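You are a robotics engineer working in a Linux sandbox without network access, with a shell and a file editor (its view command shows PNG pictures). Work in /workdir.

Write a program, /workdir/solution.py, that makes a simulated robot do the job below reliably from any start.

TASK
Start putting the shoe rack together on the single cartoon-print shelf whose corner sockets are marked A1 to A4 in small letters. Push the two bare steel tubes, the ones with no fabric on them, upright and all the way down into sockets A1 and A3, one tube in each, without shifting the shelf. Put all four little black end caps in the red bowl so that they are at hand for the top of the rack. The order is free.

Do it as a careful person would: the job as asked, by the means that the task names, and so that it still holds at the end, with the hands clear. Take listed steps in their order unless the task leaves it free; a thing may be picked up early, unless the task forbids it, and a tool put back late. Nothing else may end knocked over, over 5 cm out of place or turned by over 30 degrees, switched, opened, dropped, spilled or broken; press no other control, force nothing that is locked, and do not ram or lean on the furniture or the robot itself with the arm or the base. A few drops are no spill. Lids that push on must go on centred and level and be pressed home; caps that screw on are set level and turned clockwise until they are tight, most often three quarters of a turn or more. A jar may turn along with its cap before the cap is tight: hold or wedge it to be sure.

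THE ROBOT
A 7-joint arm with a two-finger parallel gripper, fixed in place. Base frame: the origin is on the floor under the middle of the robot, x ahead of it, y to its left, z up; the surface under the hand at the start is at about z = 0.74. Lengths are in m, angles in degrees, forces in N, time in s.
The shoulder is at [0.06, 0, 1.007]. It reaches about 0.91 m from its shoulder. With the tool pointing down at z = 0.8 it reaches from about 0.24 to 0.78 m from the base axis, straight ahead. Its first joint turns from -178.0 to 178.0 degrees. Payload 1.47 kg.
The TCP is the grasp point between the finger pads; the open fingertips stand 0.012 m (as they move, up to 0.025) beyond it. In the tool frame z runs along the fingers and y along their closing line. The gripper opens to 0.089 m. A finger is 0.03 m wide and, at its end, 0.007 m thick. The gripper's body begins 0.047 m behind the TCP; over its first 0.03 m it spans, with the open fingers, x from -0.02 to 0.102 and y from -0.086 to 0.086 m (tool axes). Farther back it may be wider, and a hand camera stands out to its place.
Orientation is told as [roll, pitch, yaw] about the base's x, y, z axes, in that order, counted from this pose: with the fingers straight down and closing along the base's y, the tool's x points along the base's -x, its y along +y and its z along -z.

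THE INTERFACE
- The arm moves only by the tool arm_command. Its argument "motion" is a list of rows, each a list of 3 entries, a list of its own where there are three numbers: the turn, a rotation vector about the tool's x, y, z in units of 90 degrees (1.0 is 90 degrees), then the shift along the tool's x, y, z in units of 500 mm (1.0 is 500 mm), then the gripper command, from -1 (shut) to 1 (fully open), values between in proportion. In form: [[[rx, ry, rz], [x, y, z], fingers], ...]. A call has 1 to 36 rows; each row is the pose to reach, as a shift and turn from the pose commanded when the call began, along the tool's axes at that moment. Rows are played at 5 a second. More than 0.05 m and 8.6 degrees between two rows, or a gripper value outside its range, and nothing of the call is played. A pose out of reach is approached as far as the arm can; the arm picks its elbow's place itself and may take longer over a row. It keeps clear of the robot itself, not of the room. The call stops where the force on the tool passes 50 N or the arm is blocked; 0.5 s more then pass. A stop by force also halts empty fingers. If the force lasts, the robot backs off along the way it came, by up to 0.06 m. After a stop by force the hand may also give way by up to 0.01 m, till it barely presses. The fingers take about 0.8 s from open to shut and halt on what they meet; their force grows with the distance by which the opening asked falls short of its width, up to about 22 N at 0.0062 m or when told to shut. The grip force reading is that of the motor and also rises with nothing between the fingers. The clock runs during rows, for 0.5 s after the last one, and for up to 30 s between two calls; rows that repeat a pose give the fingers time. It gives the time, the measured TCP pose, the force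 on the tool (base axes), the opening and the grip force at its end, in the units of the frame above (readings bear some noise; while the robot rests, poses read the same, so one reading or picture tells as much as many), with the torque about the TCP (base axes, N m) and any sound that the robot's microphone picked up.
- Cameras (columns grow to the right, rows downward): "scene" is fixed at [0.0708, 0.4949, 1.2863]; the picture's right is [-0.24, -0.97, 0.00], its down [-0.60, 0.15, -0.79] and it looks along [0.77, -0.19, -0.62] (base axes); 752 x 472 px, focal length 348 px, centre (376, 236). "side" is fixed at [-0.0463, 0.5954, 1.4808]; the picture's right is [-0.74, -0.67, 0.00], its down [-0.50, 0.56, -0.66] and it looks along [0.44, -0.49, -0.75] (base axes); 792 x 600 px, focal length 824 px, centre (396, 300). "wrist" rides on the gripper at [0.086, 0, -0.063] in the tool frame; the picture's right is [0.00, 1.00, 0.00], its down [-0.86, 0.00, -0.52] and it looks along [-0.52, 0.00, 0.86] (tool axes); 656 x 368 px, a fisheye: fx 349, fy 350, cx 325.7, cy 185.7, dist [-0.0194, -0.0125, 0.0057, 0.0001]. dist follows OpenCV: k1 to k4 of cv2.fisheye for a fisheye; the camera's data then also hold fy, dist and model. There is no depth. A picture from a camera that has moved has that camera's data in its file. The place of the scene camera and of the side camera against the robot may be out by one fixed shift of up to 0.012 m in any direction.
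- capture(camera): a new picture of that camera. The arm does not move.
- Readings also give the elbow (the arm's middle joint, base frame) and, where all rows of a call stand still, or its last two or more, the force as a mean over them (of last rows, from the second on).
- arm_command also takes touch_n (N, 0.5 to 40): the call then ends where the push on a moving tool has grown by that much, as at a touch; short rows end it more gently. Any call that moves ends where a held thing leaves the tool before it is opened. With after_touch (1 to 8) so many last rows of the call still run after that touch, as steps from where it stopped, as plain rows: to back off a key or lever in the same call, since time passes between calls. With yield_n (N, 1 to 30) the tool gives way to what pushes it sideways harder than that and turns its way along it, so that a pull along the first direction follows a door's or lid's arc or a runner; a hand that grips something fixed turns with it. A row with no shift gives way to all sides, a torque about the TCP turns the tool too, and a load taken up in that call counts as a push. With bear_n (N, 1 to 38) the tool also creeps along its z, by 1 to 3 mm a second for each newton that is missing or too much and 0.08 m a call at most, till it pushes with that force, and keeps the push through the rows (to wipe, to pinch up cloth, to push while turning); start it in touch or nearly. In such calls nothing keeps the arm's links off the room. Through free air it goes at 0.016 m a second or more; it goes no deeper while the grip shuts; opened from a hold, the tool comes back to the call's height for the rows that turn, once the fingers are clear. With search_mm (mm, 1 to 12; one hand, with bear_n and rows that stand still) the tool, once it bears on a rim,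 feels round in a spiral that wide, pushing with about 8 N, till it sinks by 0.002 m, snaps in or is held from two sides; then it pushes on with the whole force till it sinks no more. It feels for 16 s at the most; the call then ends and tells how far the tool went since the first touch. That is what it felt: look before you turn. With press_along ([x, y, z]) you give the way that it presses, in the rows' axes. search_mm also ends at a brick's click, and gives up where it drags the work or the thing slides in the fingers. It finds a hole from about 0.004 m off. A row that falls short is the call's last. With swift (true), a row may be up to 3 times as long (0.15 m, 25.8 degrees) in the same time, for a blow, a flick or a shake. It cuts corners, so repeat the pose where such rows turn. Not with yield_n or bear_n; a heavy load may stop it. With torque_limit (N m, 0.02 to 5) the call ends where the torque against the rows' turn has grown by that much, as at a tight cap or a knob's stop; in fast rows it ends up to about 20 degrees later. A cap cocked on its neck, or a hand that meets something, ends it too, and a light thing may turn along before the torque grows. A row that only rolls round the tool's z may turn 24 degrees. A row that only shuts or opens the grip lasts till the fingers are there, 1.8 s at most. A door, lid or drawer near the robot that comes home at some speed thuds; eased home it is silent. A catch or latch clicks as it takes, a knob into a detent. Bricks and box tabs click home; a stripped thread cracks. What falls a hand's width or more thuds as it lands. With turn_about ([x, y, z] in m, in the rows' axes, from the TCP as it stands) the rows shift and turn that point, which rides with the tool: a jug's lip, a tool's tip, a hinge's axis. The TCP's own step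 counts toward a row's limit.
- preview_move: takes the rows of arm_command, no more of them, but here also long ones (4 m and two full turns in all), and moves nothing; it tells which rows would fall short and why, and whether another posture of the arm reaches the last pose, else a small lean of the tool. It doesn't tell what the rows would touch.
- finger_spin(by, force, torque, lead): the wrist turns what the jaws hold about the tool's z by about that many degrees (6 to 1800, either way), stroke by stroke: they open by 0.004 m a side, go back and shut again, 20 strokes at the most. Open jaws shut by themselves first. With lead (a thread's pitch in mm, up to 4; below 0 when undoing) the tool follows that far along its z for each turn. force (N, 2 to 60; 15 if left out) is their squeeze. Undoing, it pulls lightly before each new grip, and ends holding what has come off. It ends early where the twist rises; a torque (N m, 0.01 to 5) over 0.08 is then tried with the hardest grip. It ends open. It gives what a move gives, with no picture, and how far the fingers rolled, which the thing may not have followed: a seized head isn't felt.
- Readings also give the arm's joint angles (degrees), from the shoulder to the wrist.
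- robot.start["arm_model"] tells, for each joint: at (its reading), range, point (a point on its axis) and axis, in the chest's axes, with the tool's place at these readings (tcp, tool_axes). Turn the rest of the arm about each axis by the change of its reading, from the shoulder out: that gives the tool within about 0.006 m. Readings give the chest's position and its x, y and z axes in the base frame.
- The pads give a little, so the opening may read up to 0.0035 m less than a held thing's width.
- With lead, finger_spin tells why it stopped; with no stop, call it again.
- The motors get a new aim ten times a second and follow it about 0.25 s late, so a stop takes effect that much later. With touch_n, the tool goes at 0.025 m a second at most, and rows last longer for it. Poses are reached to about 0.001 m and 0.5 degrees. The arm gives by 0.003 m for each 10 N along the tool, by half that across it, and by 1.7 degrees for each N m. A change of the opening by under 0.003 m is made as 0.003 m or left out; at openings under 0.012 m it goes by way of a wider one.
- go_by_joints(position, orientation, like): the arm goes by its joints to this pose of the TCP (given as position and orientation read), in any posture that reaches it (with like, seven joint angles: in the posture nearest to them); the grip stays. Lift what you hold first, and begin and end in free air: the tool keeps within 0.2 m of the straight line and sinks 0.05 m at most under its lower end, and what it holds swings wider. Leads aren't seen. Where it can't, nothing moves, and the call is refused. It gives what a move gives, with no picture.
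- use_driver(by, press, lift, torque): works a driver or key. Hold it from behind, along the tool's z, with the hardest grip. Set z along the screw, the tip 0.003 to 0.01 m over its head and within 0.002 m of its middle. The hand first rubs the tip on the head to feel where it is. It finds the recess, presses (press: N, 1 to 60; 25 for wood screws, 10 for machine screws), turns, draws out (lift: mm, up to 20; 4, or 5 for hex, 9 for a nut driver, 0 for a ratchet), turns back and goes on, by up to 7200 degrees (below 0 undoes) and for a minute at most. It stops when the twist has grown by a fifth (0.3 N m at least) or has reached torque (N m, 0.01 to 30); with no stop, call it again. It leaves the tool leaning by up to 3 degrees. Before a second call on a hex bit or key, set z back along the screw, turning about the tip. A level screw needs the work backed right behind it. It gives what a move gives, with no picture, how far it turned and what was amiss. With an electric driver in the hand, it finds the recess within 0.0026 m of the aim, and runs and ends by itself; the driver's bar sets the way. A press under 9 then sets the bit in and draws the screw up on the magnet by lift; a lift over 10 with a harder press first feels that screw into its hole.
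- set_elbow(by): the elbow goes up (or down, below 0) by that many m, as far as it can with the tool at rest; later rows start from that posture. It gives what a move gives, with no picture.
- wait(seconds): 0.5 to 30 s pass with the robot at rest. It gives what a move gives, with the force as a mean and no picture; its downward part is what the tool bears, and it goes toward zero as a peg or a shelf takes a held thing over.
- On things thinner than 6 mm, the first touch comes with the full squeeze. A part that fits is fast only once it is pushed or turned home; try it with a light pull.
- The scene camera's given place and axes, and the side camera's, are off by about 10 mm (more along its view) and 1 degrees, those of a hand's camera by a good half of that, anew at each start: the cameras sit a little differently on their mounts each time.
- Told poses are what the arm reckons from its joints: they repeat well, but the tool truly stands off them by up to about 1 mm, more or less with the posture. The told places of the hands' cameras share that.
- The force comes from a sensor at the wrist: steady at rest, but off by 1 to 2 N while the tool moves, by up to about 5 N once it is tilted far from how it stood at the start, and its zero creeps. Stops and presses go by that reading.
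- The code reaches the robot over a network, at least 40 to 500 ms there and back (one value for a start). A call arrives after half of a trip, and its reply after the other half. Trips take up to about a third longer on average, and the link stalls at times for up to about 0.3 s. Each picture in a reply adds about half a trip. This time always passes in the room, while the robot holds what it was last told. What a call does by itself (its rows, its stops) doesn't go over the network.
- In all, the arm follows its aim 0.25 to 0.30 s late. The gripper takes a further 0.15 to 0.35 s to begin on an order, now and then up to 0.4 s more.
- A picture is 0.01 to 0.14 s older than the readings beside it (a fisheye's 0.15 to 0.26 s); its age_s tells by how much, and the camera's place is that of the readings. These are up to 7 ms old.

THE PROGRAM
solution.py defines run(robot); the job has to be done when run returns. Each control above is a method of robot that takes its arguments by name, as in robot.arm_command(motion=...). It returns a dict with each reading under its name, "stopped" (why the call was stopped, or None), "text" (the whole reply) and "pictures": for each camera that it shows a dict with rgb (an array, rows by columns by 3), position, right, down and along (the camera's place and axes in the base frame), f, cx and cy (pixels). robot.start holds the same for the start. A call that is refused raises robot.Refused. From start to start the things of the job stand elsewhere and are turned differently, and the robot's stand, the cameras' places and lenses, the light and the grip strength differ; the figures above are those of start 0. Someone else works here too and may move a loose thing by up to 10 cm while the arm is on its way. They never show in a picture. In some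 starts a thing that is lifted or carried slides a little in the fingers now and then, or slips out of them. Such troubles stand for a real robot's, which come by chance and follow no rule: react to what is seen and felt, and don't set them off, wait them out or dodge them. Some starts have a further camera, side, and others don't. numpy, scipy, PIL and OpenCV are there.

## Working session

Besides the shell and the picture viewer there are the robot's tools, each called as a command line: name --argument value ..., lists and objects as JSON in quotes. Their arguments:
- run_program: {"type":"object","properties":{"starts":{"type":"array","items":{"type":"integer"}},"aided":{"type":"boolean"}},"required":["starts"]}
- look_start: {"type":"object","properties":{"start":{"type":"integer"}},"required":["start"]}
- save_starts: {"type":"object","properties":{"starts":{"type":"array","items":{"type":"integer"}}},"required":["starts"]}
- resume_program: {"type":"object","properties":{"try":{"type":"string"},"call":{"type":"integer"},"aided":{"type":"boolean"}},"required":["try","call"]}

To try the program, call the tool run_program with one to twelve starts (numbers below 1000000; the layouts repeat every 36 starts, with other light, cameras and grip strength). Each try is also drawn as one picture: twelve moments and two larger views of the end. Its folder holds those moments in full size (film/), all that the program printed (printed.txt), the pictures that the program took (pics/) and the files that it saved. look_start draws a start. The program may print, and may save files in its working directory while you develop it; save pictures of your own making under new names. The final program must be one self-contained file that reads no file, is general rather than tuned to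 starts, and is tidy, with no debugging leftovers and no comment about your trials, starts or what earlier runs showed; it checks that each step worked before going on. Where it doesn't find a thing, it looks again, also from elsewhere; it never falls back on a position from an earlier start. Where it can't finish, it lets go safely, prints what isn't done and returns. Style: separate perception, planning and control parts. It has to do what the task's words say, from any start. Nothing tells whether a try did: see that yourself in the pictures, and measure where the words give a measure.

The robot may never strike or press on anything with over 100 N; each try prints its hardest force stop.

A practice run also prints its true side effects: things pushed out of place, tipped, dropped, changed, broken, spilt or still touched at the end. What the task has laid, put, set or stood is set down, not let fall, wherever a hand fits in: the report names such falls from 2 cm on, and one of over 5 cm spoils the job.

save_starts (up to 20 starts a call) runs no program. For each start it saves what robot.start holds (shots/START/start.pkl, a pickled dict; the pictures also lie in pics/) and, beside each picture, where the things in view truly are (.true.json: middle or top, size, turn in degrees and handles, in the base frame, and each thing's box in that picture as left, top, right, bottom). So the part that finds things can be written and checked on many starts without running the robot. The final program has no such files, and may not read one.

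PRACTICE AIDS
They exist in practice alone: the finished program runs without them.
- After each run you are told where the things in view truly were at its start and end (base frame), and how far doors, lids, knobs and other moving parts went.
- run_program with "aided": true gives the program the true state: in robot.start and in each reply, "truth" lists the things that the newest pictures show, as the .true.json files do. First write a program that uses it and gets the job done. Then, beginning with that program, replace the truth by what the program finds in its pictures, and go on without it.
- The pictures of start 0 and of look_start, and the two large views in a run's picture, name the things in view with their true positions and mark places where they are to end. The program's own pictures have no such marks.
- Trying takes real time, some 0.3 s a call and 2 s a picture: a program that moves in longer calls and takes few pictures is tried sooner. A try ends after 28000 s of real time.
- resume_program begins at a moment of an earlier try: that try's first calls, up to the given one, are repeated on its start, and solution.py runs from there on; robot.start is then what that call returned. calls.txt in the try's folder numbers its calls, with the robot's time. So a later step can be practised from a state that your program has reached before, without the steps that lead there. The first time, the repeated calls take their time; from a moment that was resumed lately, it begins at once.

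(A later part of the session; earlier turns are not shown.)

```bash
cd /workdir; ls; ls runs | tail -20; wc -l src/*.py; cat mk.sh
```

```text
__pycache__
aided_job.py
ba.py
collect_job.py
dev.py
devwrap.py
lib.py
log.txt
mk.sh
pics
runs
sheet.py
shots
solution.py
src
start0
t_survey.py
tab.py
view
009_start5
010_start0
010_start2
010_start3
010_start5
010_start7
010_start8
011_start0
011_start1
011_start11
011_start13
011_start2
011_start5
011_start6
011_start9
012_start0
013_start1
013_start13
013_start3
013_start5
  131 src/a_head.py
  211 src/b1_view.py
   52 src/b2_find.py
  110 src/b3_close.py
  326 src/c_planning.py
  115 src/d_control.py
  427 src/e_job.py
 1372 total
#!/bin/bash
cd /workdir; cat src/*.py > solution.py; [ "$1" = final ] || cat devwrap.py >> solution.py; python3 -m py_compile solution.py
```

```bash
cd /workdir; cat src/a_head.py src/b1_view.py
```

```text
"""Stand two steel tubes in sockets A1 and A3 of a shelf and put four end caps in a bowl.

Lengths are in metres, angles in degrees, forces in newtons; places are in the base frame.
The file has four parts: perception, planning, control, and the job that joins them.
"""
from dataclasses import dataclass, field, replace

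import cv2
import numpy as np
from scipy import ndimage
from scipy.optimize import least_squares
from scipy.spatial.transform import Rotation

# The things of the job.
TABLE_GUESS = 0.74
TUBE_LENGTH, TUBE_RADIUS = 0.165, 0.005
CAP_HEIGHT, CAP_RADIUS, STEM_RADIUS, FLANGE_HEIGHT = 0.017, 0.008, 0.005, 0.003
BOWL_HEIGHT, BOWL_RADIUS, BOWL_FLOOR, BOWL_FLOOR_RADIUS = 0.048, 0.067, 0.004, 0.040
SHELF_LENGTH, SHELF_WIDTH = 0.424, 0.228  # between the sockets' middles
POST_HEIGHT, POST_RADIUS, BORE_RADIUS, BORE_DEPTH = 0.038, 0.008, 0.006, 0.018
MARK_OFFSET = 0.019  # from a socket's middle to its mark's
STROKES = {  # the marks' letters as lines through x, y pairs, in millimetres
    "A": (-5.4, -2.8, -3.1, 3.0, -0.7, -2.8, -1.4, -1.1, -4.6, -1.1),
    "1": (1.3, 1.9, 3.1, 3.0, 3.1, -2.6, 1.3, -2.6, 5.0, -2.6),
    "2": (1.1, 1.9, 1.6, 2.7, 2.7, 3.0, 3.8, 2.7, 4.3, 1.7, 3.8, 0.5, 1.6, -1.4, 1.1, -2.6, 4.7, -2.6),
    "3": (1.1, 1.9, 1.6, 2.7, 2.7, 3.0, 3.8, 2.7, 4.3, 1.7, 3.8, 0.6, 2.5, 0.1, 3.9, -0.3, 4.5, -1.3,
          4.0, -2.4, 2.8, -2.8, 1.6, -2.4, 1.0, -1.6),
    "4": (3.8, -2.8, 3.8, 3.0, 0.9, -1.3, 5.0, -1.3),
}
CLUTTER_HEIGHT = 0.12
CAP_COUNT = 4
WANTED_SOCKETS = ("A1", "A3")

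# The hand.
FULL_OPENING = 0.089
FINGER_REACH, FINGER_HALF_WIDTH = 0.025, 0.015  # nearly shut fingers, from the TCP
OPEN_FINGERTIP = np.array([0.013, 0.0496, 0.0124])  # the corner that the camera sees, in the tool frame
TUBE_GRIP = np.array([-0.012, 0.0, 0.022])  # where a held tube's axis passes the pads
CAMERA = np.array([0.086, 0.0, -0.063])
LOOK_PITCH = 20.0  # at this pitch the part of the picture that the fingers leave free faces down
TUBE_PITCH = 45.0  # the hand leans this much to take a tube, and as much the other way to stand it

UP = np.array([0.0, 0.0, 1.0])
TOOL_DOWN = np.diag([-1.0, 1.0, -1.0])


class Trouble(Exception):
    """A step did not work out; the text says what was seen or felt."""


def unit(v):
    return v / np.linalg.norm(v, axis=-1, keepdims=True)


def wrap(angle):
    return (angle + 180.0) % 360.0 - 180.0


def heading(angle):
    """The level unit vector at this angle from the base's x."""
    return np.array([np.cos(np.radians(angle)), np.sin(np.radians(angle)), 0.0])


def bearing(v):
    return float(np.degrees(np.arctan2(v[1], v[0])))


def at_height(p, z):
    return np.array([p[0], p[1], z])


def gap(a, b):
    """The level distance between two places."""
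    return float(np.hypot(a[0] - b[0], a[1] - b[1]))


def tool_axes(orientation):
    return Rotation.from_euler("xyz", orientation, degrees=True).as_matrix() @ TOOL_DOWN


@dataclass(frozen=True)
class Pose:
    """A pose of the hand with a level closing line. A positive pitch raises the camera's side."""
    p: np.ndarray
    yaw: float
    pitch: float = 0.0

    @property
    def R(self):
        return tool_axes([0.0, self.pitch, self.yaw])

    @staticmethod
    def placing(point, place, yaw, pitch):
        """The pose that brings a point of the tool frame to a place."""
        return Pose(place - tool_axes([0.0, pitch, yaw]) @ point, yaw, pitch)

    def shifted(self, by):
        return replace(self, p=self.p + by)

    def raised(self, by):
        return self.shifted(by * UP)


@dataclass(eq=False)
class Cap:
    p: np.ndarray  # its middle


@dataclass(eq=False)
class Tube:
    p: np.ndarray  # its middle
    yaw: float


@dataclass(eq=False)
class Socket:
    p: np.ndarray  # the middle of its rim
    inward: float  # the bearing of the side bar that runs from it
    filled: bool = False


@dataclass
class World:
    """What is known of the table and the things on it."""
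    table: float = TABLE_GUESS
    bowl: np.ndarray = None  # the middle of its rim
    caps: list = field(default_factory=list)  # those outside the bowl
    tubes: list = field(default_factory=list)  # those that lie about
    shelf: tuple = None  # its middle and the bearing of its side bars
    sockets: dict = field(default_factory=dict)  # by their marks


# ------------------------------------------------------------------------------------------------
# Perception
# ------------------------------------------------------------------------------------------------

@dataclass
class Calibration:
    """What the program finds out about the hand's camera."""
    offset: np.ndarray = field(default_factory=lambda: np.zeros(3))  # from its told place, tool frame
    table_colour: np.ndarray = field(default_factory=lambda: np.full(3, 180.0))


class View:
    """A picture of the hand's fisheye camera, with the hand's pose and opening at the time."""

    def __init__(self, picture, hand_p, hand_R, opening, calibration):
        self.raw = picture["rgb"]
        self.hand_p, self.hand_R, self.opening = hand_p, hand_R, opening
        self.calibration = calibration
        self.told = np.array(picture["position"])
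        self.axes = np.column_stack([picture["right"], picture["down"], picture["along"]])
        self.lens = np.array([[picture["f"], 0, picture["cx"]], [0, picture["fy"], picture["cy"]], [0, 0, 1]])
        self.dist = np.array(picture["dist"], float)

    @property
    def eye(self):
        return self.told + self.hand_R @ self.calibration.offset

    def from_tool(self, points):
        return self.hand_p + points @ self.hand_R.T

    def to_tool(self, places):
        return (places - self.hand_p) @ self.hand_R

    def project(self, places):
        local = (places - self.eye) @ self.axes
        radius = np.hypot(local[..., 0], local[..., 1]) + 1e-12
        angle = np.arctan2(radius, local[..., 2])
        bent = angle * (1 + angle ** 2 * np.polyval(self.dist[::-1], angle ** 2))
        return local[..., :2] * (bent / radius)[..., None] * np.diag(self.lens)[:2] + self.lens[:2, 2]

    def rays(self, pixels):
        pixels = np.asarray(pixels, float)
        flat = cv2.fisheye.undistortPoints(pixels.reshape(-1, 1, 2), self.lens, self.dist)[:, 0]
        rays = unit(np.column_stack([flat, np.ones(len(flat))]) @ self.axes.T)
        return rays.reshape(*pixels.shape[:-1], 3)

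    def hit(self, pixels, z):
        """Where the pixels' rays meet the level z."""
        rays = self.rays(pixels)
        return self.eye + rays * (z - self.eye[2]) / rays[..., 2:]

    def free(self):
        """A mask of the pixels that the fingers don't hide."""
        mask = np.ones(self.raw.shape[:2], np.uint8)
        reach = finger_reach(self.opening) + 0.001
        for side in (-1, 1):
            corners = [(x, side * (self.opening / 2 + y), z) for x in (-0.017, 0.015)
                       for y, z in ((-0.001, reach), (0.01, reach), (-0.001, -0.03), (0.025, -0.03))]
            hull = cv2.convexHull(self.project(self.from_tool(np.array(corners))).astype(np.int32))
            cv2.fillConvexPoly(mask, hull, 0)
        return mask

    def colours(self, blur=0.8):
        """The picture with the table's colour made white."""
        return cv2.GaussianBlur((self.raw / self.calibration.table_colour).astype(np.float32), (0, 0), blur)

    def brightness(self):
        return self.colours(0.5).mean(2)

    def tint(self):
        colours = self.colours()
        return ramp(np.ptp(colours, axis=2) / (colours.max(2) + 0.05), 0.11, 0.2)

    def redness(self):
        red, green, blue = cv2.split(self.colours())
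        return ramp((red - np.maximum(green, blue)) / (red + 0.05), 0.25, 0.45)

    def blueness(self):
        red, _, blue = cv2.split(self.colours())
        return ramp((blue - red) / (blue + 0.2), 0.08, 0.2)

    def slopes(self):
        """The change of brightness from pixel to pixel, as a share of the brightness about."""
        grey = self.colours(0.7).mean(2)
        level = cv2.GaussianBlur(grey, (0, 0), 6) + 0.15
        return np.dstack([cv2.Sobel(grey, -1, 1 - k, k) / (8 * level) for k in (0, 1)])

    def roughness(self):
        """1 at fine detail, 0 on plain surfaces and soft shadows."""
        slope = cv2.GaussianBlur(np.linalg.norm(self.slopes(), axis=2), (0, 0), 0.8)
        grain = np.percentile(slope, 25)
        return ramp(slope, 2 * grain + 0.005, 2 * grain + 0.03)

    def ground(self):
        """1 where the colour is the table's, lit or shaded."""
        return (1 - self.tint()) * ramp(self.brightness(), 0.3, 0.45)

    def bareness(self):
        return self.ground() * (1 - self.roughness())


class Chart:
    """Views redrawn to scale on a level plane; columns run along the yaw, rows to its right."""

    def __init__(self, views, middle, half, step, yaw=0.0):
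        self.views, self.middle, self.step, self.yaw = views, middle, step, yaw
        self.basis = step * np.array([heading(yaw), heading(yaw - 90)])
        self.centre = np.round(np.array(half) / step)
        self.places = self.place(np.dstack(np.meshgrid(*(np.arange(2 * n + 1) for n in self.centre))))
        self.pixels = [view.project(self.places).astype(np.float32) for view in views]
        weights = np.array([cv2.remap(view.free(), pixels, None, cv2.INTER_NEAREST)
                            * np.linalg.norm(self.places - view.eye, axis=2) ** -14
                            for view, pixels in zip(views, self.pixels)])
        self.seen = weights.any(0).astype(np.float32)
        self.weights = (weights / (weights.sum(0) + 1e-12)).astype(np.float32)

    def place(self, cell):
        return self.middle + (np.asarray(cell) - self.centre) @ self.basis

    def draw(self, feature):
        """A feature of the views, such as View.redness, on the chart; the nearest view counts most."""
        return sum(weight * cv2.remap(feature(view), pixels, None, cv2.INTER_LINEAR,
                                      borderMode=cv2.BORDER_REPLICATE)
                   for view, pixels, weight in zip(self.views, self.pixels, self.weights))

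    def ring(self, image, inner, outer):
        """The mean of an image in a ring round each cell."""
        n = int(outer / self.step) + 1
        radius = np.hypot(*np.mgrid[-n:n + 1, -n:n + 1])
        kernel = np.clip(np.minimum(radius - inner / self.step + 1, outer / self.step - radius + 0.5), 0, 1)
        return cv2.filter2D(image, -1, kernel / kernel.sum(), borderType=cv2.BORDER_CONSTANT)

    def around(self, image, radius, count=16):
        """For each cell, the image's values at a radius in so many directions."""
        return np.array([shifted(image, *(radius / self.step * heading(angle)[:2]))
                         for angle in np.arange(count) * 360 / count])

    def peaks(self, score, least, apart):
        """The local bests of a score as (score, place, cell), the best first."""
        size = 2 * int(apart / self.step) + 1
        cells = np.argwhere((score >= least) & (score == ndimage.maximum_filter(score, size)))
        found = []
        for cell in sorted(map(tuple, cells), key=lambda cell: -score[cell]):
            if all(gap(self.places[cell], place) > apart for _, place, _ in found):
                found.append((float(score[cell]), self.places[cell], cell))
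        return found

    def best_turn(self, images, turns, judge):
        """For each cell, the best score of an oblong pattern and the yaw that gives it.

        judge(mean) scores the pattern; mean(k, length, width, along, across) is the mean of
        image k in a box that lies so far from the cell along the pattern and across it.
        """
        rows, columns = self.seen.shape
        best, yaws = np.full((rows, columns), -np.inf), np.zeros((rows, columns))
        for turn in turns:
            matrix = cv2.getRotationMatrix2D(tuple(self.centre), -float(turn), 1.0)
            extent = np.ceil(np.abs(matrix[:, :2]) @ self.centre)
            matrix[:, 2] += extent - self.centre
            turned = [cv2.warpAffine(image, matrix, (2 * extent + 1).astype(int)) for image in images]

            def mean(k, length, width, along=0.0, across=0.0):
                box = [2 * int(side / self.step / 2) + 1 for side in (length, width)]
                return shifted(cv2.blur(turned[k], box, borderType=cv2.BORDER_CONSTANT),
                               round(along / self.step), round(across / self.step))

            score = cv2.warpAffine(judge(mean), matrix, (columns, rows),
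                                   flags=cv2.INTER_LINEAR | cv2.WARP_INVERSE_MAP)
            yaws[score > best] = self.yaw + turn
            best = np.maximum(best, score)
        return best, yaws


def ramp(x, low, high):
    return np.clip((x - low) / (high - low), 0.0, 1.0).astype(np.float32)


def shifted(image, right, down):
    """Each cell gets the value that lies so many cells to its right and below it."""
    return cv2.warpAffine(image, np.array([[1.0, 0, -right], [0, 1.0, -down]]), image.shape[::-1])


def finger_reach(opening):
    """How far the fingertips stand beyond the TCP; they swing back as they open."""
    return float(np.interp(opening, [0.03, 0.045, FULL_OPENING], [FINGER_REACH, 0.0237, 0.0124]))


def table_colour(views):
    """The colour of the bright, plain parts of the views."""
    plain = np.vstack([view.raw[view.roughness() < 0.1] for view in views]).astype(float)
    return np.median(plain[plain.sum(1) >= np.percentile(plain.sum(1), 70)], 0)


def camera_offset(views):
    """The camera's offset from its told place, by where the open fingertips show in the views."""
    bright = np.max([view.colours().max(2) for view in views], 0)
    parts = ndimage.label(bright < 0.45)[0]
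    view, normal, moment = views[0], np.zeros((3, 3)), np.zeros(3)
    for side, foot in zip((-1, 1), np.array_split(parts[-5], 2)):
        if not foot.any():
            raise Trouble("the fingers don't show in the pictures")
        rows, columns = np.nonzero(parts == np.bincount(foot[foot > 0]).argmax())
        ray = view.rays([columns[rows <= rows.min() + 4].mean(), rows.min()])
        across = np.eye(3) - np.outer(ray, ray)
        normal += across
        moment += across @ view.from_tool(OPEN_FINGERTIP * [1, side, 1])
    offset = view.hand_R.T @ (np.linalg.solve(normal, moment) - view.told)
    if np.linalg.norm(offset) > 0.03:
        raise Trouble("the fingers don't show where they belong")
    return offset
```

```bash
cd /workdir; cat src/b2_find.py src/b3_close.py src/d_control.py
```

```text
def find_caps(chart):
    """Small black spots with bare table round most of them, as (score, cap)."""
    bright = chart.draw(View.brightness)
    inner = chart.ring(bright + 1 - chart.seen, 0.0, 0.0055) + 0.03
    contrast = ramp(chart.around(chart.ring(bright, 0.0, 0.002), 0.016) / inner, 1.4, 2.6)
    bare = chart.around(chart.ring(chart.draw(View.bareness), 0.0, 0.003), 0.02)
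    score = (contrast * (0.3 + 0.7 * bare)).mean(0) * ramp(bare.mean(0), 0.1, 0.3)
    score *= 1 - ramp(chart.ring(chart.draw(View.blueness), 0.0, 0.04), 0.01, 0.05)
    dark = chart.seen * (1 - ramp(bright, 0.25, 0.55))
    centred = chart.ring(dark, 0.0, CAP_RADIUS + 0.001) - chart.ring(dark, CAP_RADIUS + 0.001, 0.014)
    return sorted(((float(score[cell]), Cap(place))
                   for _, place, cell in chart.peaks(centred * (score > 0.25), 0.1, 0.014)), key=lambda f: -f[0])


def find_tubes(chart):
    """Strips of fine detail of a tube's size, with bare table beside them, as (score, tube)."""
    length, width = TUBE_LENGTH, 0.014

    def judge(mean):
        thirds = np.array([mean(0, length / 3, width, k * length / 3) for k in (-1, 0, 1)])
        ends = np.array([mean(0, 0.03, width, k * (length / 2 + 0.02)) for k in (-1, 1)])
        flanks = np.array([mean(1, length, 0.01, 0.0, k * 0.02) for k in (-1, 1)])
        strip = (thirds.min(0) + thirds.mean(0)) / 2 - ends.mean(0)
        return strip * (flanks.max(0) + flanks.mean(0)) / 2 * (1 - ramp(mean(2, length, 0.08), 0.01, 0.05))

    images = [chart.draw(View.roughness) + 0.5 * (1 - chart.seen), chart.draw(View.bareness),
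              chart.draw(View.blueness)]
    score, yaws = chart.best_turn(images, range(0, 180, 3), judge)
    return [(s, Tube(place, yaws[cell])) for s, place, cell in chart.peaks(score, 0.1, 0.014)]


def find_bowl(chart):
    """Red discs of the bowl's size as (score, middle), on a chart at the rim's height."""
    red = chart.seen * (2 * chart.draw(View.redness) - 1)
    edge = chart.ring(red, BOWL_RADIUS - 0.007, BOWL_RADIUS) - chart.ring(red, BOWL_RADIUS, BOWL_RADIUS + 0.007)
    score = edge / 2 * (chart.ring(red, 0.0, BOWL_RADIUS) > 0.1)
    return [(s, place) for s, place, _ in chart.peaks(score, 0.15, BOWL_RADIUS)]


def find_shelves(chart):
    """Oblongs of blue print of one shelf's size with table all round, as (score, middle, yaw)."""
    length, width = SHELF_LENGTH - 0.06, SHELF_WIDTH - 0.03

    def judge(mean):
        sides = [mean(0, length, 0.03, 0.0, k * (width / 2 + 0.015)) for k in (-1, 1)]
        ends = [mean(0, 0.04, width, k * (length / 2 + 0.02)) for k in (-1, 1)]
        return (mean(0, length, width) - np.mean(sides, 0) - np.mean(ends, 0)) * ramp(mean(1, length, width), 0, 0.1)

    score, yaws = chart.best_turn([chart.draw(View.tint), chart.draw(View.blueness)], range(0, 180, 2), judge)
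    return [(s, place, yaws[cell]) for s, place, cell in chart.peaks(score, 0.15, 0.1)]


def locate_cap(view, cap):
    """The cap that shows at about the place of a given one, or None."""
    seen = [found for score, found in find_caps(Chart([view], cap.p, (0.06, 0.06), 0.001))
            if score > 0.35 and gap(found.p, cap.p) < 0.025]
    return min(seen, key=lambda found: gap(found.p, cap.p), default=None)


def locate_tube(view, tube, yaw):
    """The tube that shows at about the place of a given one, by its end on the camera's side, or None."""
    length, width = 0.11, 2 * TUBE_RADIUS + 0.0005

    def judge(mean):
        flanks = [mean(0, length, 0.005, length / 2, k * 0.008) for k in (-1, 1)]
        end = mean(0, 0.015, width, 0.0075) - mean(0, 0.015, width, -0.0075)
        return mean(0, length, width, length / 2) - np.mean(flanks, 0) + 0.4 * end

    near = tube.p - heading(yaw) * TUBE_LENGTH / 2
    chart = Chart([view], near, (0.15, 0.045), 0.0007, yaw)
    score, yaws = chart.best_turn([chart.draw(View.roughness)], np.arange(-8, 8.1, 0.5), judge)
    for _, end, cell in chart.peaks(score * (np.linalg.norm(chart.places - near, axis=2) < 0.025), 0.5, 0.05):
        return Tube(end + heading(yaws[cell]) * (TUBE_LENGTH / 2 + 0.002), yaws[cell])
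    return None


def locate_bowl(view, near):
    """The middle of the bowl's rim if it shows within a hand's breadth or so of a place, or None."""
    found = find_bowl(Chart([view], near, (0.2, 0.2), 0.0015))
    return found[0][1] if found and found[0][0] > 0.25 else None


def caps_in_bowl(view, bowl):
    """The places of the black spots on the bowl's floor."""
    level = bowl - (BOWL_HEIGHT - BOWL_FLOOR - CAP_HEIGHT / 2) * UP
    chart = Chart([view], level, (0.055, 0.055), 0.0007)
    red = chart.draw(lambda view: view.colours()[..., 0])
    about = cv2.morphologyEx(red, cv2.MORPH_CLOSE, cv2.getStructuringElement(cv2.MORPH_ELLIPSE, (41, 41)))
    dark = chart.seen * (1 - ramp(red / (about + 0.01), 0.55, 0.8))
    score = chart.ring(dark, 0.0, 0.0045) + 0.3 * chart.ring(dark, 0.0045, 0.009)
    score *= np.linalg.norm(chart.places - level, axis=2) < BOWL_FLOOR_RADIUS + 0.002
    places = []
    while score.max() > 0.9:
        places.append(chart.places[np.unravel_index(score.argmax(), score.shape)])
        score *= np.linalg.norm(chart.places - places[-1], axis=2) > 0.013
    return places


def locate_socket(view, near, reach):
    """The best thin bright ring with a darker inside within reach of a place, as (score, middle)."""
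    chart = Chart([view], near, (reach + 0.01, reach + 0.01), 0.0003)
    light = np.log(chart.draw(View.brightness) + 0.1)
    inside, rim, outside = (chart.around(light, BORE_RADIUS + d, 32) for d in (-0.0008, 0.0008, 0.0025))
    votes = 0.65 * np.tanh((rim - inside) / 0.15) + 0.35 * np.tanh((rim - outside) / 0.15)
    score = (votes * chart.around(chart.seen, BORE_RADIUS, 32)).mean(0)
    score *= np.linalg.norm(chart.places - near, axis=2) < reach
    cell = np.unravel_index(score.argmax(), score.shape)
    return float(score[cell]), chart.places[cell]


def lettering(text, step):
    """A picture of a mark at its true size, dark on light."""
    paper = np.full((round(0.009 / step), round(0.014 / step)), 255, np.uint8)
    for letter in text:
        points = np.reshape(STROKES[letter], (-1, 2)) * [0.001, -0.001] / step + np.array(paper.shape[::-1]) / 2
        cv2.polylines(paper, [np.round(16 * points).astype(np.int32)], False, 0, round(0.001 / step), cv2.LINE_AA, 4)
    return cv2.GaussianBlur(paper / np.float32(255), (0, 0), 0.0004 / step)


def read_mark(view, socket):
    """The mark on the side bar next to a socket, either way up, or "" if none is legible."""
    step = 0.00025
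    middle = socket.p + MARK_OFFSET * heading(socket.inward)
    patch = Chart([view], middle, (0.01, 0.007), step, socket.inward).draw(View.brightness)
    scores = {"A" + digit: max(cv2.matchTemplate(side, lettering("A" + digit, step), cv2.TM_CCOEFF_NORMED).max()
                               for side in (patch, patch[::-1, ::-1])) for digit in "1234"}
    mark = max(scores, key=scores.get)
    return mark if scores[mark] > 0.8 else ""


def sight_tip(views, tip):
    """The ray (origin and direction, tool frame) to the middle of a held tube's end, and its score.

    The end's outline stands still in the views while all that lies behind it moves.
    """
    view = views[-1]
    direction, side = unit(tip - TUBE_GRIP), np.array([0.0, 1.0, 0.0])
    front = np.cross(side, direction)
    angles = np.radians(np.linspace(-70, 70, 21))[:, None]
    arc = tip + TUBE_RADIUS * (np.cos(angles) * front + np.sin(angles) * side)
    flanks = [tip + k * TUBE_RADIUS * side - np.linspace(0.001, 0.02, 20)[:, None] * direction for k in (-1, 1)]
    shifts = np.dstack(np.meshgrid(np.arange(-12, 12.1, 0.5), np.arange(-30, 30.1, 0.25))).reshape(-1, 2)
    evidence = np.zeros((len(views), len(shifts)))
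    for row, other in zip(evidence, views):
        colours = np.log(other.colours(0.7) + 0.15)
        for line, weight in zip([arc, *flanks], (0.6, 0.2, 0.2)):
            pixels = view.project(view.from_tool(line))
            normals = unit(np.gradient(pixels, axis=0))[:, ::-1] * [1, -1]
            near, far = (cv2.remap(colours, (shifts[:, None] + pixels + k * normals).astype(np.float32), None,
                                   cv2.INTER_LINEAR) for k in (-1, 1))
            change = np.linalg.norm(near - far, axis=2)
            row += weight * (change / (change + 0.15)).mean(1)
    score = (evidence.mean(0) + evidence.min(0)) / 2
    pixel = view.project(view.from_tool(tip)) + shifts[score.argmax()]
    return view.to_tool(view.eye), view.rays(pixel) @ view.hand_R, float(score.max())


def point_at_level(origin, ray, view, z):
    """The point of a ray of the tool frame that was at the level z when a view was taken."""
    return origin + ray * (z - view.from_tool(origin)[2]) / (view.hand_R @ ray)[2]

# ------------------------------------------------------------------------------------------------
# Control
# ------------------------------------------------------------------------------------------------

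class Arm:
    """Turns poses into the robot's rows and keeps the latest readings."""

    MAX_ROWS = 36

    def __init__(self, robot):
        self.robot = robot
        self.reading = robot.start
        self.aim_p, self.aim_R = self.p, self.R
        self.opening = self.width

    @property
    def p(self):
        return np.array(self.reading["position"])

    @property
    def R(self):
        return tool_axes(self.reading["orientation"])

    @property
    def pose(self):
        _, pitch, yaw = self.reading["orientation"]
        return Pose(self.p, yaw, pitch)

    @property
    def width(self):
        return self.reading["gripper_width"]

    @property
    def force(self):
        return np.array(self.reading["contact_force"])

    @property
    def angles(self):
        return np.radians(self.reading["joint angles"])

    def rows(self, frames):
        fingers = float(np.clip(2 * self.opening / FULL_OPENING - 1, -1, 1))
        return [[(Rotation.from_matrix(self.aim_R.T @ R).as_rotvec(degrees=True) / 90).tolist(),
                 (self.aim_R.T @ (p - self.aim_p) / 0.5).tolist(), fingers] for p, R in frames]

    def play(self, frames, **options):
        """Goes through (position, axes) frames; gives the reason of a stop, or None."""
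        for k in range(0, len(frames), self.MAX_ROWS):
            part = frames[k:k + self.MAX_ROWS]
            self.reading = self.robot.arm_command(motion=self.rows(part), **options)
            if self.reading["stopped"]:
                self.aim_p, self.aim_R = self.p, self.R
                return self.reading["stopped"]
            self.aim_p, self.aim_R = part[-1]
        return None

    def line(self, p, R, step):
        turn = Rotation.from_matrix(R @ self.aim_R.T).as_rotvec()
        n = int(max(1, np.ceil(np.linalg.norm(p - self.aim_p) / step),
                    np.ceil(np.degrees(np.linalg.norm(turn)) / 5)))
        return [(self.aim_p + (p - self.aim_p) * s, Rotation.from_rotvec(turn * s).as_matrix() @ self.aim_R)
                for s in np.arange(1, n + 1) / n]

    def move(self, pose, step=0.02, **options):
        return self.play(self.line(pose.p, pose.R, step), **options)

    def shift(self, by, step=0.02, **options):
        return self.play(self.line(self.aim_p + by, self.aim_R, step), **options)

    def miss(self, pose):
        """How far the hand is from a pose: the distance and the angle."""
        return (float(np.linalg.norm(self.p - pose.p)),
                float(np.degrees(Rotation.from_matrix(self.R @ pose.R.T).magnitude())))

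    def resync(self):
        """Takes the measured pose for the commanded one; only with nothing touched."""
        self.aim_p, self.aim_R = self.p, self.R

    def hop(self, p, R, angles):
        """Goes to a pose by the joints, into the posture nearest to the given one."""
        orientation = Rotation.from_matrix(R @ TOOL_DOWN).as_euler("xyz", degrees=True)
        try:
            self.reading = self.robot.go_by_joints(position=p.tolist(), orientation=orientation.tolist(),
                                                   like=np.degrees(angles).tolist())
        except self.robot.Refused:
            return self.play(self.line(p, R, 0.02))
        self.aim_p, self.aim_R = (self.p, self.R) if self.reading["stopped"] else (p, R)
        return self.reading["stopped"]

    def settle(self, point, place, within=0.0004, tries=6):
        """Nudges the hand till a point of the tool frame stands level over a place."""
        for _ in range(tries):
            error = at_height(place - (self.p + self.R @ point), 0.0)
            if np.linalg.norm(error) < within:
                return
            self.shift(0.8 * error)

    def touch(self, by, force, step=0.002):
        """Feels along a shift; tells whether something was met."""
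        return self.shift(by, step, touch_n=force) is not None

    def grip(self, opening):
        self.opening = opening
        self.play([(self.aim_p, self.aim_R)] * (2 if opening == 0 else 4))

    def weigh(self):
        self.reading = self.robot.wait(seconds=0.5)
        return self.force

    def picture(self):
        """A picture of the hand's camera, taken once the arm has come to rest."""
        self.weigh()
        return self.robot.capture(camera="wrist")["pictures"]["wrist"]
```

```bash
cd /workdir; cat src/c_planning.py
```

```text
# ------------------------------------------------------------------------------------------------
# Planning
# ------------------------------------------------------------------------------------------------

class Kinematics:
    """The arm's joints, solved for many poses at once."""

    REST = np.radians([0.0, 15.0, 0.0, 110.0, 0.0, 60.0, 0.0])
    PULL = np.array([0.0, 0.0, 1.0, 0.0, 0.35, 0.0, 0.0])

    def __init__(self, start):
        model = start["arm_model"]
        origin, chest = np.array(start["chest position"]), np.array(start["chest axes"])
        self.zero = np.radians(model["at"])
        self.low, self.high = np.radians(model["range"]).T
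        self.points = origin + np.array(model["point"]) @ chest
        self.axes = unit(np.array(model["axis"]) @ chest)
        self.tcp = origin + np.array(model["tcp"]) @ chest
        self.tool = (np.array(model["tool_axes"]) @ chest).T
        self.shoulder = self.points[1]

    def azimuth(self, p):
        return bearing(p - self.shoulder)

    def place(self, azimuth, radius, z):
        return at_height(self.shoulder + radius * heading(azimuth), z)

    def forward(self, q):
        n = len(q)
        R, t = np.tile(np.eye(3), (n, 1, 1)), np.zeros((n, 3))
        points, axes = np.empty((n, 7, 3)), np.empty((n, 7, 3))
        for j in range(7):
            points[:, j], axes[:, j] = R @ self.points[j] + t, R @ self.axes[j]
            R = R @ Rotation.from_rotvec(np.outer(q[:, j] - self.zero[j], self.axes[j])).as_matrix()
            t = points[:, j] - R @ self.points[j]
        return R @ self.tcp + t, R @ self.tool, points, axes

    def seed(self, poses):
        """Plain elbow-up postures to start the search from."""
        q = np.tile(self.REST, (len(poses), 1))
        for row, pose in zip(q, poses):
            azimuth = self.azimuth(pose.p)
            row[0], row[6] = np.radians([azimuth, wrap(azimuth - pose.yaw - 180.0)])
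        return q

    def solve(self, goal_p, goal_R, q):
        """Joint angles (radians) for the goals, searched from q, and which goals are reached."""
        for step in range(60):
            p, R, points, axes = self.forward(q)
            turn = Rotation.from_matrix(goal_R @ R.transpose(0, 2, 1)).as_rotvec()
            error = np.hstack([goal_p - p, 0.25 * turn])
            J = np.concatenate([np.cross(axes, p[:, None] - points), 0.25 * axes], 2)
            inverse = J @ np.linalg.inv(J.transpose(0, 2, 1) @ J + 1e-4 * np.eye(6))
            pull = self.PULL * (self.REST - q)
            pull[:, 6] = 6.0 * (np.clip(q[:, 6], -2.7, 2.7) - q[:, 6])
            pull *= 0.25 if step < 50 else 0.0
            rest = error - np.einsum("nji,nj->ni", J, pull)
            dq = pull + np.einsum("nij,nj->ni", inverse, rest)
            q = q + dq * np.minimum(1.0, 0.25 / (np.abs(dq).max(1, keepdims=True) + 1e-9))
        inside = np.all((q > self.low + 0.03) & (q < self.high - 0.03), 1)
        return q, inside & (np.linalg.norm(error, axis=1) < 0.001)

    def postures(self, poses):
        return self.solve(np.array([s.p for s in poses]), np.array([s.R for s in poses]), self.seed(poses))

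    @staticmethod
    def strain(q):
        """How near the postures come to a joint's stop, full stretch or a straight wrist."""
        d = np.degrees(q)
        over = [np.abs(d[:, 6]) - 150, 45 - d[:, 3], d[:, 3] - 155, 25 - d[:, 5],
                d[:, 5] - 135, np.abs(d[:, 4]) - 80, np.abs(d[:, 2]) - 45]
        return np.sum(np.maximum(0.0, np.array(over) / 15.0) ** 2, 0)


@dataclass
class Block:
    """An upright prism with rounded corners that stands for a thing in the way."""
    p: np.ndarray
    bottom: float
    top: float
    radius: float = 0.0
    half: tuple = (0.0, 0.0)
    yaw: float = 0.0

    def distance(self, points):
        d = points - self.p
        a = np.maximum(np.abs(d @ heading(self.yaw)) - self.half[0], 0.0)
        b = np.maximum(np.abs(d @ heading(self.yaw + 90)) - self.half[1], 0.0)
        level = np.hypot(a, b) - self.radius
        rise = np.maximum(points[..., 2] - self.top, self.bottom - points[..., 2])
        return (np.hypot(np.maximum(level, 0.0), np.maximum(rise, 0.0))
                + np.minimum(np.maximum(level, rise), 0.0))


def hand_balls(opening, held=None):
    """Balls (x, y, z, radius) that cover the hand and what it holds, in the tool frame."""
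    balls = [(0.085, 0, -0.07, 0.026), (0.06, 0, -0.1, 0.018), (-0.045, 0, -0.12, 0.026),
             (0, 0, -0.19, 0.045), (0, 0, -0.25, 0.055)]
    for side in (-1, 1):
        y = side * opening / 2
        balls += [(x, y + side * 0.0035, z, 0.0045)
                  for x in (-0.012, -0.004, 0.004, 0.012) for z in (0.022, 0.014, 0.007)]
        balls += [(x, y + side * 0.007, z, 0.009) for x in (-0.008, 0.008) for z in (0, -0.012, -0.024)]
        balls += [(0, y + side * 0.014, -0.04, 0.018), (0, y + side * 0.035, -0.065, 0.018),
                  (0, side * 0.025, -0.115, 0.042), (0, side * 0.02, -0.15, 0.042)]
    balls = np.array(balls, float)
    return balls if held is None else np.vstack([balls, held])


def tube_balls(tip):
    points = tip - np.outer(np.linspace(0.004, TUBE_LENGTH - 0.004, 15), unit(tip - TUBE_GRIP))
    return np.column_stack([points, np.full(len(points), 0.007)])


CAP_BALL = np.array([[0.0, 0.0, FINGER_REACH, 0.011]])


def kit_blocks(world):
    """The shelf, and the ground to either side of it where the other parts of the kit lie."""
    if world.shelf is None:
        return []
    (middle, yaw), z = world.shelf, world.table
    inward, along = heading(yaw), heading(yaw + 90)
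    blocks = [Block(middle, z, z + POST_HEIGHT, 0.0, (SHELF_WIDTH / 2 - 0.008, SHELF_LENGTH / 2), yaw)]
    for side in (-1, 1):
        bar = middle + side * along * SHELF_LENGTH / 2
        blocks += [Block(bar, z, z + POST_HEIGHT, POST_RADIUS, (SHELF_WIDTH / 2, 0), yaw),
                   Block(bar + side * along * 0.25 + inward * 0.206, z, z + CLUTTER_HEIGHT, 0.0, (0.3, 0.2), yaw)]
    return blocks


def blocks_of(world, but=None):
    """All that stands on the table, but for the one thing that the hand is to work on."""
    z = world.table
    blocks = [Block(c.p, z, z + CAP_HEIGHT, CAP_RADIUS) for c in world.caps if c is not but]
    blocks += [Block(t.p, z, z + 2 * TUBE_RADIUS, TUBE_RADIUS, (TUBE_LENGTH / 2 - 0.003, 0), t.yaw)
               for t in world.tubes if t is not but]
    if world.bowl is not None and world.bowl is not but:
        blocks += [Block(world.bowl, z + k * BOWL_HEIGHT / 3, z + (k + 1) * BOWL_HEIGHT / 3, radius)
                   for k, radius in enumerate(np.linspace(0.054, BOWL_RADIUS + 0.002, 3))]
    blocks += [Block(s.p, z, s.p[2] - BORE_DEPTH + TUBE_LENGTH, 0.012)
               for s in world.sockets.values() if s.filled]
    return blocks + kit_blocks(world)


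class Planner:
    """Chooses grasps, looks and ways that the arm can reach and that keep clear of things."""

    def __init__(self, kinematics, world):
        self.kin, self.world = kinematics, world

    def clearance(self, q, balls, but=None, working=False):
        """The room round hand and wrist in each posture.

        At work the fingers may be at the table; on its way the hand keeps above loose things,
        for these may have been moved.
        """
        p, R, points, axes = self.kin.forward(q)
        hand = p[:, None] + np.einsum("nij,kj->nki", R, balls[:, :3])
        forearm = np.stack([points[:, 5] - d * axes[:, 4] for d in (0.0, 0.08, 0.16)], 1)
        centres = np.concatenate([hand, forearm], 1)
        radii = np.concatenate([balls[:, 3], np.full(3, 0.06)])
        room = centres[..., 2] - self.world.table
        room = np.where(radii < 0.015, np.inf, room) if working else room - (BOWL_HEIGHT - 0.01)
        for block in blocks_of(self.world, but):
            room = np.minimum(room, block.distance(centres))
        return (room - radii).min(1)

    def rank(self, options, costs, balls, but=None, wanted=0.015, least=-0.002, now=None):
        """Orders options (equally long lists of poses) by clearance, strain and their own costs."""
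        q, reached = self.kin.postures([s for option in options for s in option])
        shape = (len(options), -1)
        room = self.clearance(q, balls, but, working=True).reshape(shape).min(1)
        strain = np.where(reached, self.kin.strain(q), np.inf).reshape(shape).max(1)
        total = np.array(costs) + strain + 12.0 * np.maximum(0.0, 1.0 - room / wanted) ** 2
        if now is not None:
            total += 0.15 * np.abs(q[:, 6].reshape(shape)[:, 0] - now[6])
        return [(options[k], total[k]) for k in np.argsort(total)
                if np.isfinite(total[k]) and room[k] > least]

    def looks(self, place, height, now, yaw=None):
        """Poses from which the camera sees a place from about straight above, the best first."""
        options, costs = [], []
        for lean in (0, 15):
            for turn in range(0, 360, 20):
                eye = place + height * (UP + np.tan(np.radians(lean)) * unit(at_height(self.kin.shoulder - place, 0)))
                options.append([Pose.placing(CAMERA, eye, turn, LOOK_PITCH)])
                costs.append(lean / 10 + (0 if yaw is None else abs(wrap(turn - yaw)) / 60))
        return [option[0] for option, _ in self.rank(options, costs, hand_balls(FULL_OPENING),
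                                                     wanted=0.04, least=0.02, now=now)]

    def bowl_yaw(self, now):
        """The hand's yaw for setting a cap down in the bowl."""
        low = self.world.bowl - (BOWL_HEIGHT - BOWL_FLOOR - FINGER_REACH - FLANGE_HEIGHT) * UP
        options = [[Pose(low, yaw), Pose(low + 0.06 * UP, yaw)] for yaw in range(0, 360, 15)]
        ranked = self.rank(options, np.zeros(len(options)), hand_balls(0.03), self.world.bowl,
                           wanted=0.04, least=0.005, now=now)
        if not ranked:
            raise Trouble("there is no room for the hand at the bowl")
        return ranked[0][0][0].yaw

    def bowl_spots(self, taken, yaw, width):
        """Places on the bowl's floor with room for the fingers, the outer and roomier ones first."""
        half = np.array([FINGER_HALF_WIDTH, width / 2 + 0.011])
        axes = np.array([heading(yaw), heading(yaw + 90)])
        steps = np.arange(-0.024, 0.025, 0.002)
        spots = np.array([(x, y) for x in steps for y in steps])
        room = BOWL_FLOOR_RADIUS + 0.006 - np.linalg.norm(np.abs(spots) + half, axis=1)
        for place in taken:
            apart = np.abs(spots - axes @ (place - self.world.bowl)) - half
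            room = np.minimum(room, np.linalg.norm(np.maximum(apart, 0), axis=1)
                              + np.minimum(apart.max(1), 0) - STEM_RADIUS)
        merit = np.minimum(room, 0.004) + 0.1 * np.abs(spots).min(1)
        chosen = []
        for spot in spots[np.argsort(-merit)]:
            if all(np.linalg.norm(spot - other) > 0.015 for other in chosen):
                chosen.append(spot)
        return [self.world.bowl + spot @ axes for spot in chosen]

    def cap_grasp(self, cap, now):
        """The grasp of a cap and the opening to come down with."""
        tips = self.world.table + FLANGE_HEIGHT + 0.0015
        for opening in (0.034, 0.026, 0.021):
            options, costs = [], []
            for pitch in (0, 20, -20, 35):
                edge = np.array([-0.6 * FINGER_HALF_WIDTH * np.sign(pitch), 0.0, FINGER_REACH])
                lift = 0.4 * FINGER_HALF_WIDTH * abs(np.sin(np.radians(pitch)))
                for yaw in range(0, 360, 10):
                    grasp = Pose.placing(edge, at_height(cap.p, tips + lift), yaw, pitch)
                    options.append([grasp, grasp.raised(0.02), grasp.raised(0.06)])
                    costs.append(abs(pitch) / 10)
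            ranked = self.rank(options, costs, hand_balls(opening), cap, wanted=0.01, now=now)
            if ranked and (ranked[0][1] < 8 or opening < 0.025):
                return ranked[0][0][0], opening
        raise Trouble("there is no room for the fingers at the cap")

    def tube_grasps(self, tube):
        """Leaning grasps of a tube as (cost, pose, opening), the best first."""
        corner = np.array([-FINGER_HALF_WIDTH, 0.0, FINGER_REACH])
        found = []
        for opening, narrow in ((0.032, 0.0), (0.024, 1.0), (0.018, 3.0)):
            options, costs = [], []
            for yaw in (tube.yaw, tube.yaw + 180):
                for ahead in (0.09, 0.08, 0.1, 0.07, 0.11, 0.12):
                    place = tube.p + heading(yaw) * (ahead - TUBE_LENGTH / 2) - 0.0043 * UP
                    grasp = Pose.placing(corner, place, yaw, TUBE_PITCH)
                    options.append([grasp, grasp.raised(0.02), grasp.raised(0.07)])
                    costs.append(narrow + abs(ahead - 0.09) * 50)
            found += [(cost, option[0], opening) for option, cost
                      in self.rank(options, costs, hand_balls(opening), tube, wanted=0.008)]
        return sorted(found, key=lambda f: f[0])

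    def gauge_poses(self, socket, tip, yaw):
        """Poses that show a held tube's end against the print, and last one with it over the side bar."""
        pitch = upright_pitch(tip)
        ray = tool_axes([0.0, pitch, yaw]) @ (tip - CAMERA)
        inside = at_height(self.world.shelf[0] - socket.p, 0.0)
        places = [socket.p + share * inside + 0.02 * ray / ray[2] for share in (0.44, 0.37, 0.3)]
        places.append(socket.p + 0.035 * heading(socket.inward) + 0.015 * UP)
        return [Pose.placing(tip, place, yaw, pitch) for place in places]

    def stand_yaw(self, socket, tip, now):
        """The hand's yaw for standing a held tube in a socket."""
        options, costs = [], []
        for yaw in range(0, 360, 10):
            home = Pose.placing(tip, socket.p - BORE_DEPTH * UP, yaw, upright_pitch(tip))
            options.append([home, home.raised(0.05), home.shifted(-0.07 * home.R[:, 2]),
                            *self.gauge_poses(socket, tip, yaw)[::3]])
            costs.append((abs(wrap(yaw - socket.inward)) / 60) ** 2)
        ranked = self.rank(options, costs, hand_balls(0.034), wanted=0.025, least=0.005, now=now)
        if not ranked:
            raise Trouble("there is no room for the hand at the socket")
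        return ranked[0][0][0].yaw

    def press_pose(self, top, yaw, now):
        """The pose, as upright as the arm's reach allows, with the shut fingertips flat on a tube's top."""
        options, costs = [], []
        for pitch in (0, -10, -20, -30):
            face = np.array([0.0, 0.0, FINGER_REACH + TUBE_RADIUS * abs(np.sin(np.radians(pitch)))])
            for turn in (0, -20, 20, -40, 40):
                pose = Pose.placing(face, top, yaw + turn, pitch)
                options.append([pose, pose.raised(0.04)])
                costs.append(abs(pitch) / 10 + abs(turn) / 40)
        q, reached = self.kin.postures([pose for option in options for pose in option])
        costs += np.where(reached, self.kin.strain(q), np.inf).reshape(-1, 2).max(1)
        if not np.isfinite(costs.min()):
            raise Trouble("the tube's top is out of reach")
        return options[costs.argmin()][0]

    def hops(self, now, final, goal, z, radius):
        """Postures that lead from one to another, at least at height z and at most at a radius."""
        here = self.kin.forward(now[None])[0][0]
        ends = np.array([(self.kin.azimuth(p), min(gap(p, self.kin.shoulder), radius), max(p[2], z))
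                         for p in (here, goal)])
        count = int(np.ceil(max(gap(here, goal) / 0.2, np.abs(final - now)[:6].max() / 0.7,
                                abs(final[6] - now[6]) / 1.6, 1e-3)))
        shares = np.linspace(0.0, 1.0, count + 1)[:, None]
        seeds = now + shares * (final - now)
        places = np.array([self.kin.place(*c) for c in ends[0] + shares * (ends[1] - ends[0])])
        q, reached = self.kin.solve(places, self.kin.forward(seeds)[1], seeds)
        used = np.ones(count + 1, bool)
        used[0], used[-1] = (np.linalg.norm(a - b) > 0.01 for a, b in ((places[0], here), (places[-1], goal)))
        return np.vstack([q[used], final]) if reached[used].all() else None

    def routes(self, now, goal, balls, but=None):
        """Yields clear ways to a pose as lists of postures, low and direct ones first."""
        (final,), (reached,) = self.kin.postures([goal])
        if not reached:
            return
        needed = min(0.02, self.clearance(np.array([now, final]), balls, but).min() - 0.003)
        for rise in (0.0, 0.11, 0.14, 0.18, 0.22, 0.27, 0.33):
            for radius in (np.inf, 0.55, 0.45):
                hops = self.hops(now, final, goal.p, self.world.table + rise, radius)
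                if hops is None:
                    continue
                path = np.vstack([np.linspace(a, b, 16) for a, b in zip([now, *hops], hops)])
                if self.clearance(path, balls, but).min() >= needed:
                    yield hops


def upright_pitch(tip):
    """The hand's pitch at which a held tube with this tip (tool frame) points straight down."""
    direction = tip - TUBE_GRIP
    return -float(np.degrees(np.arctan2(direction[0], direction[2])))
```

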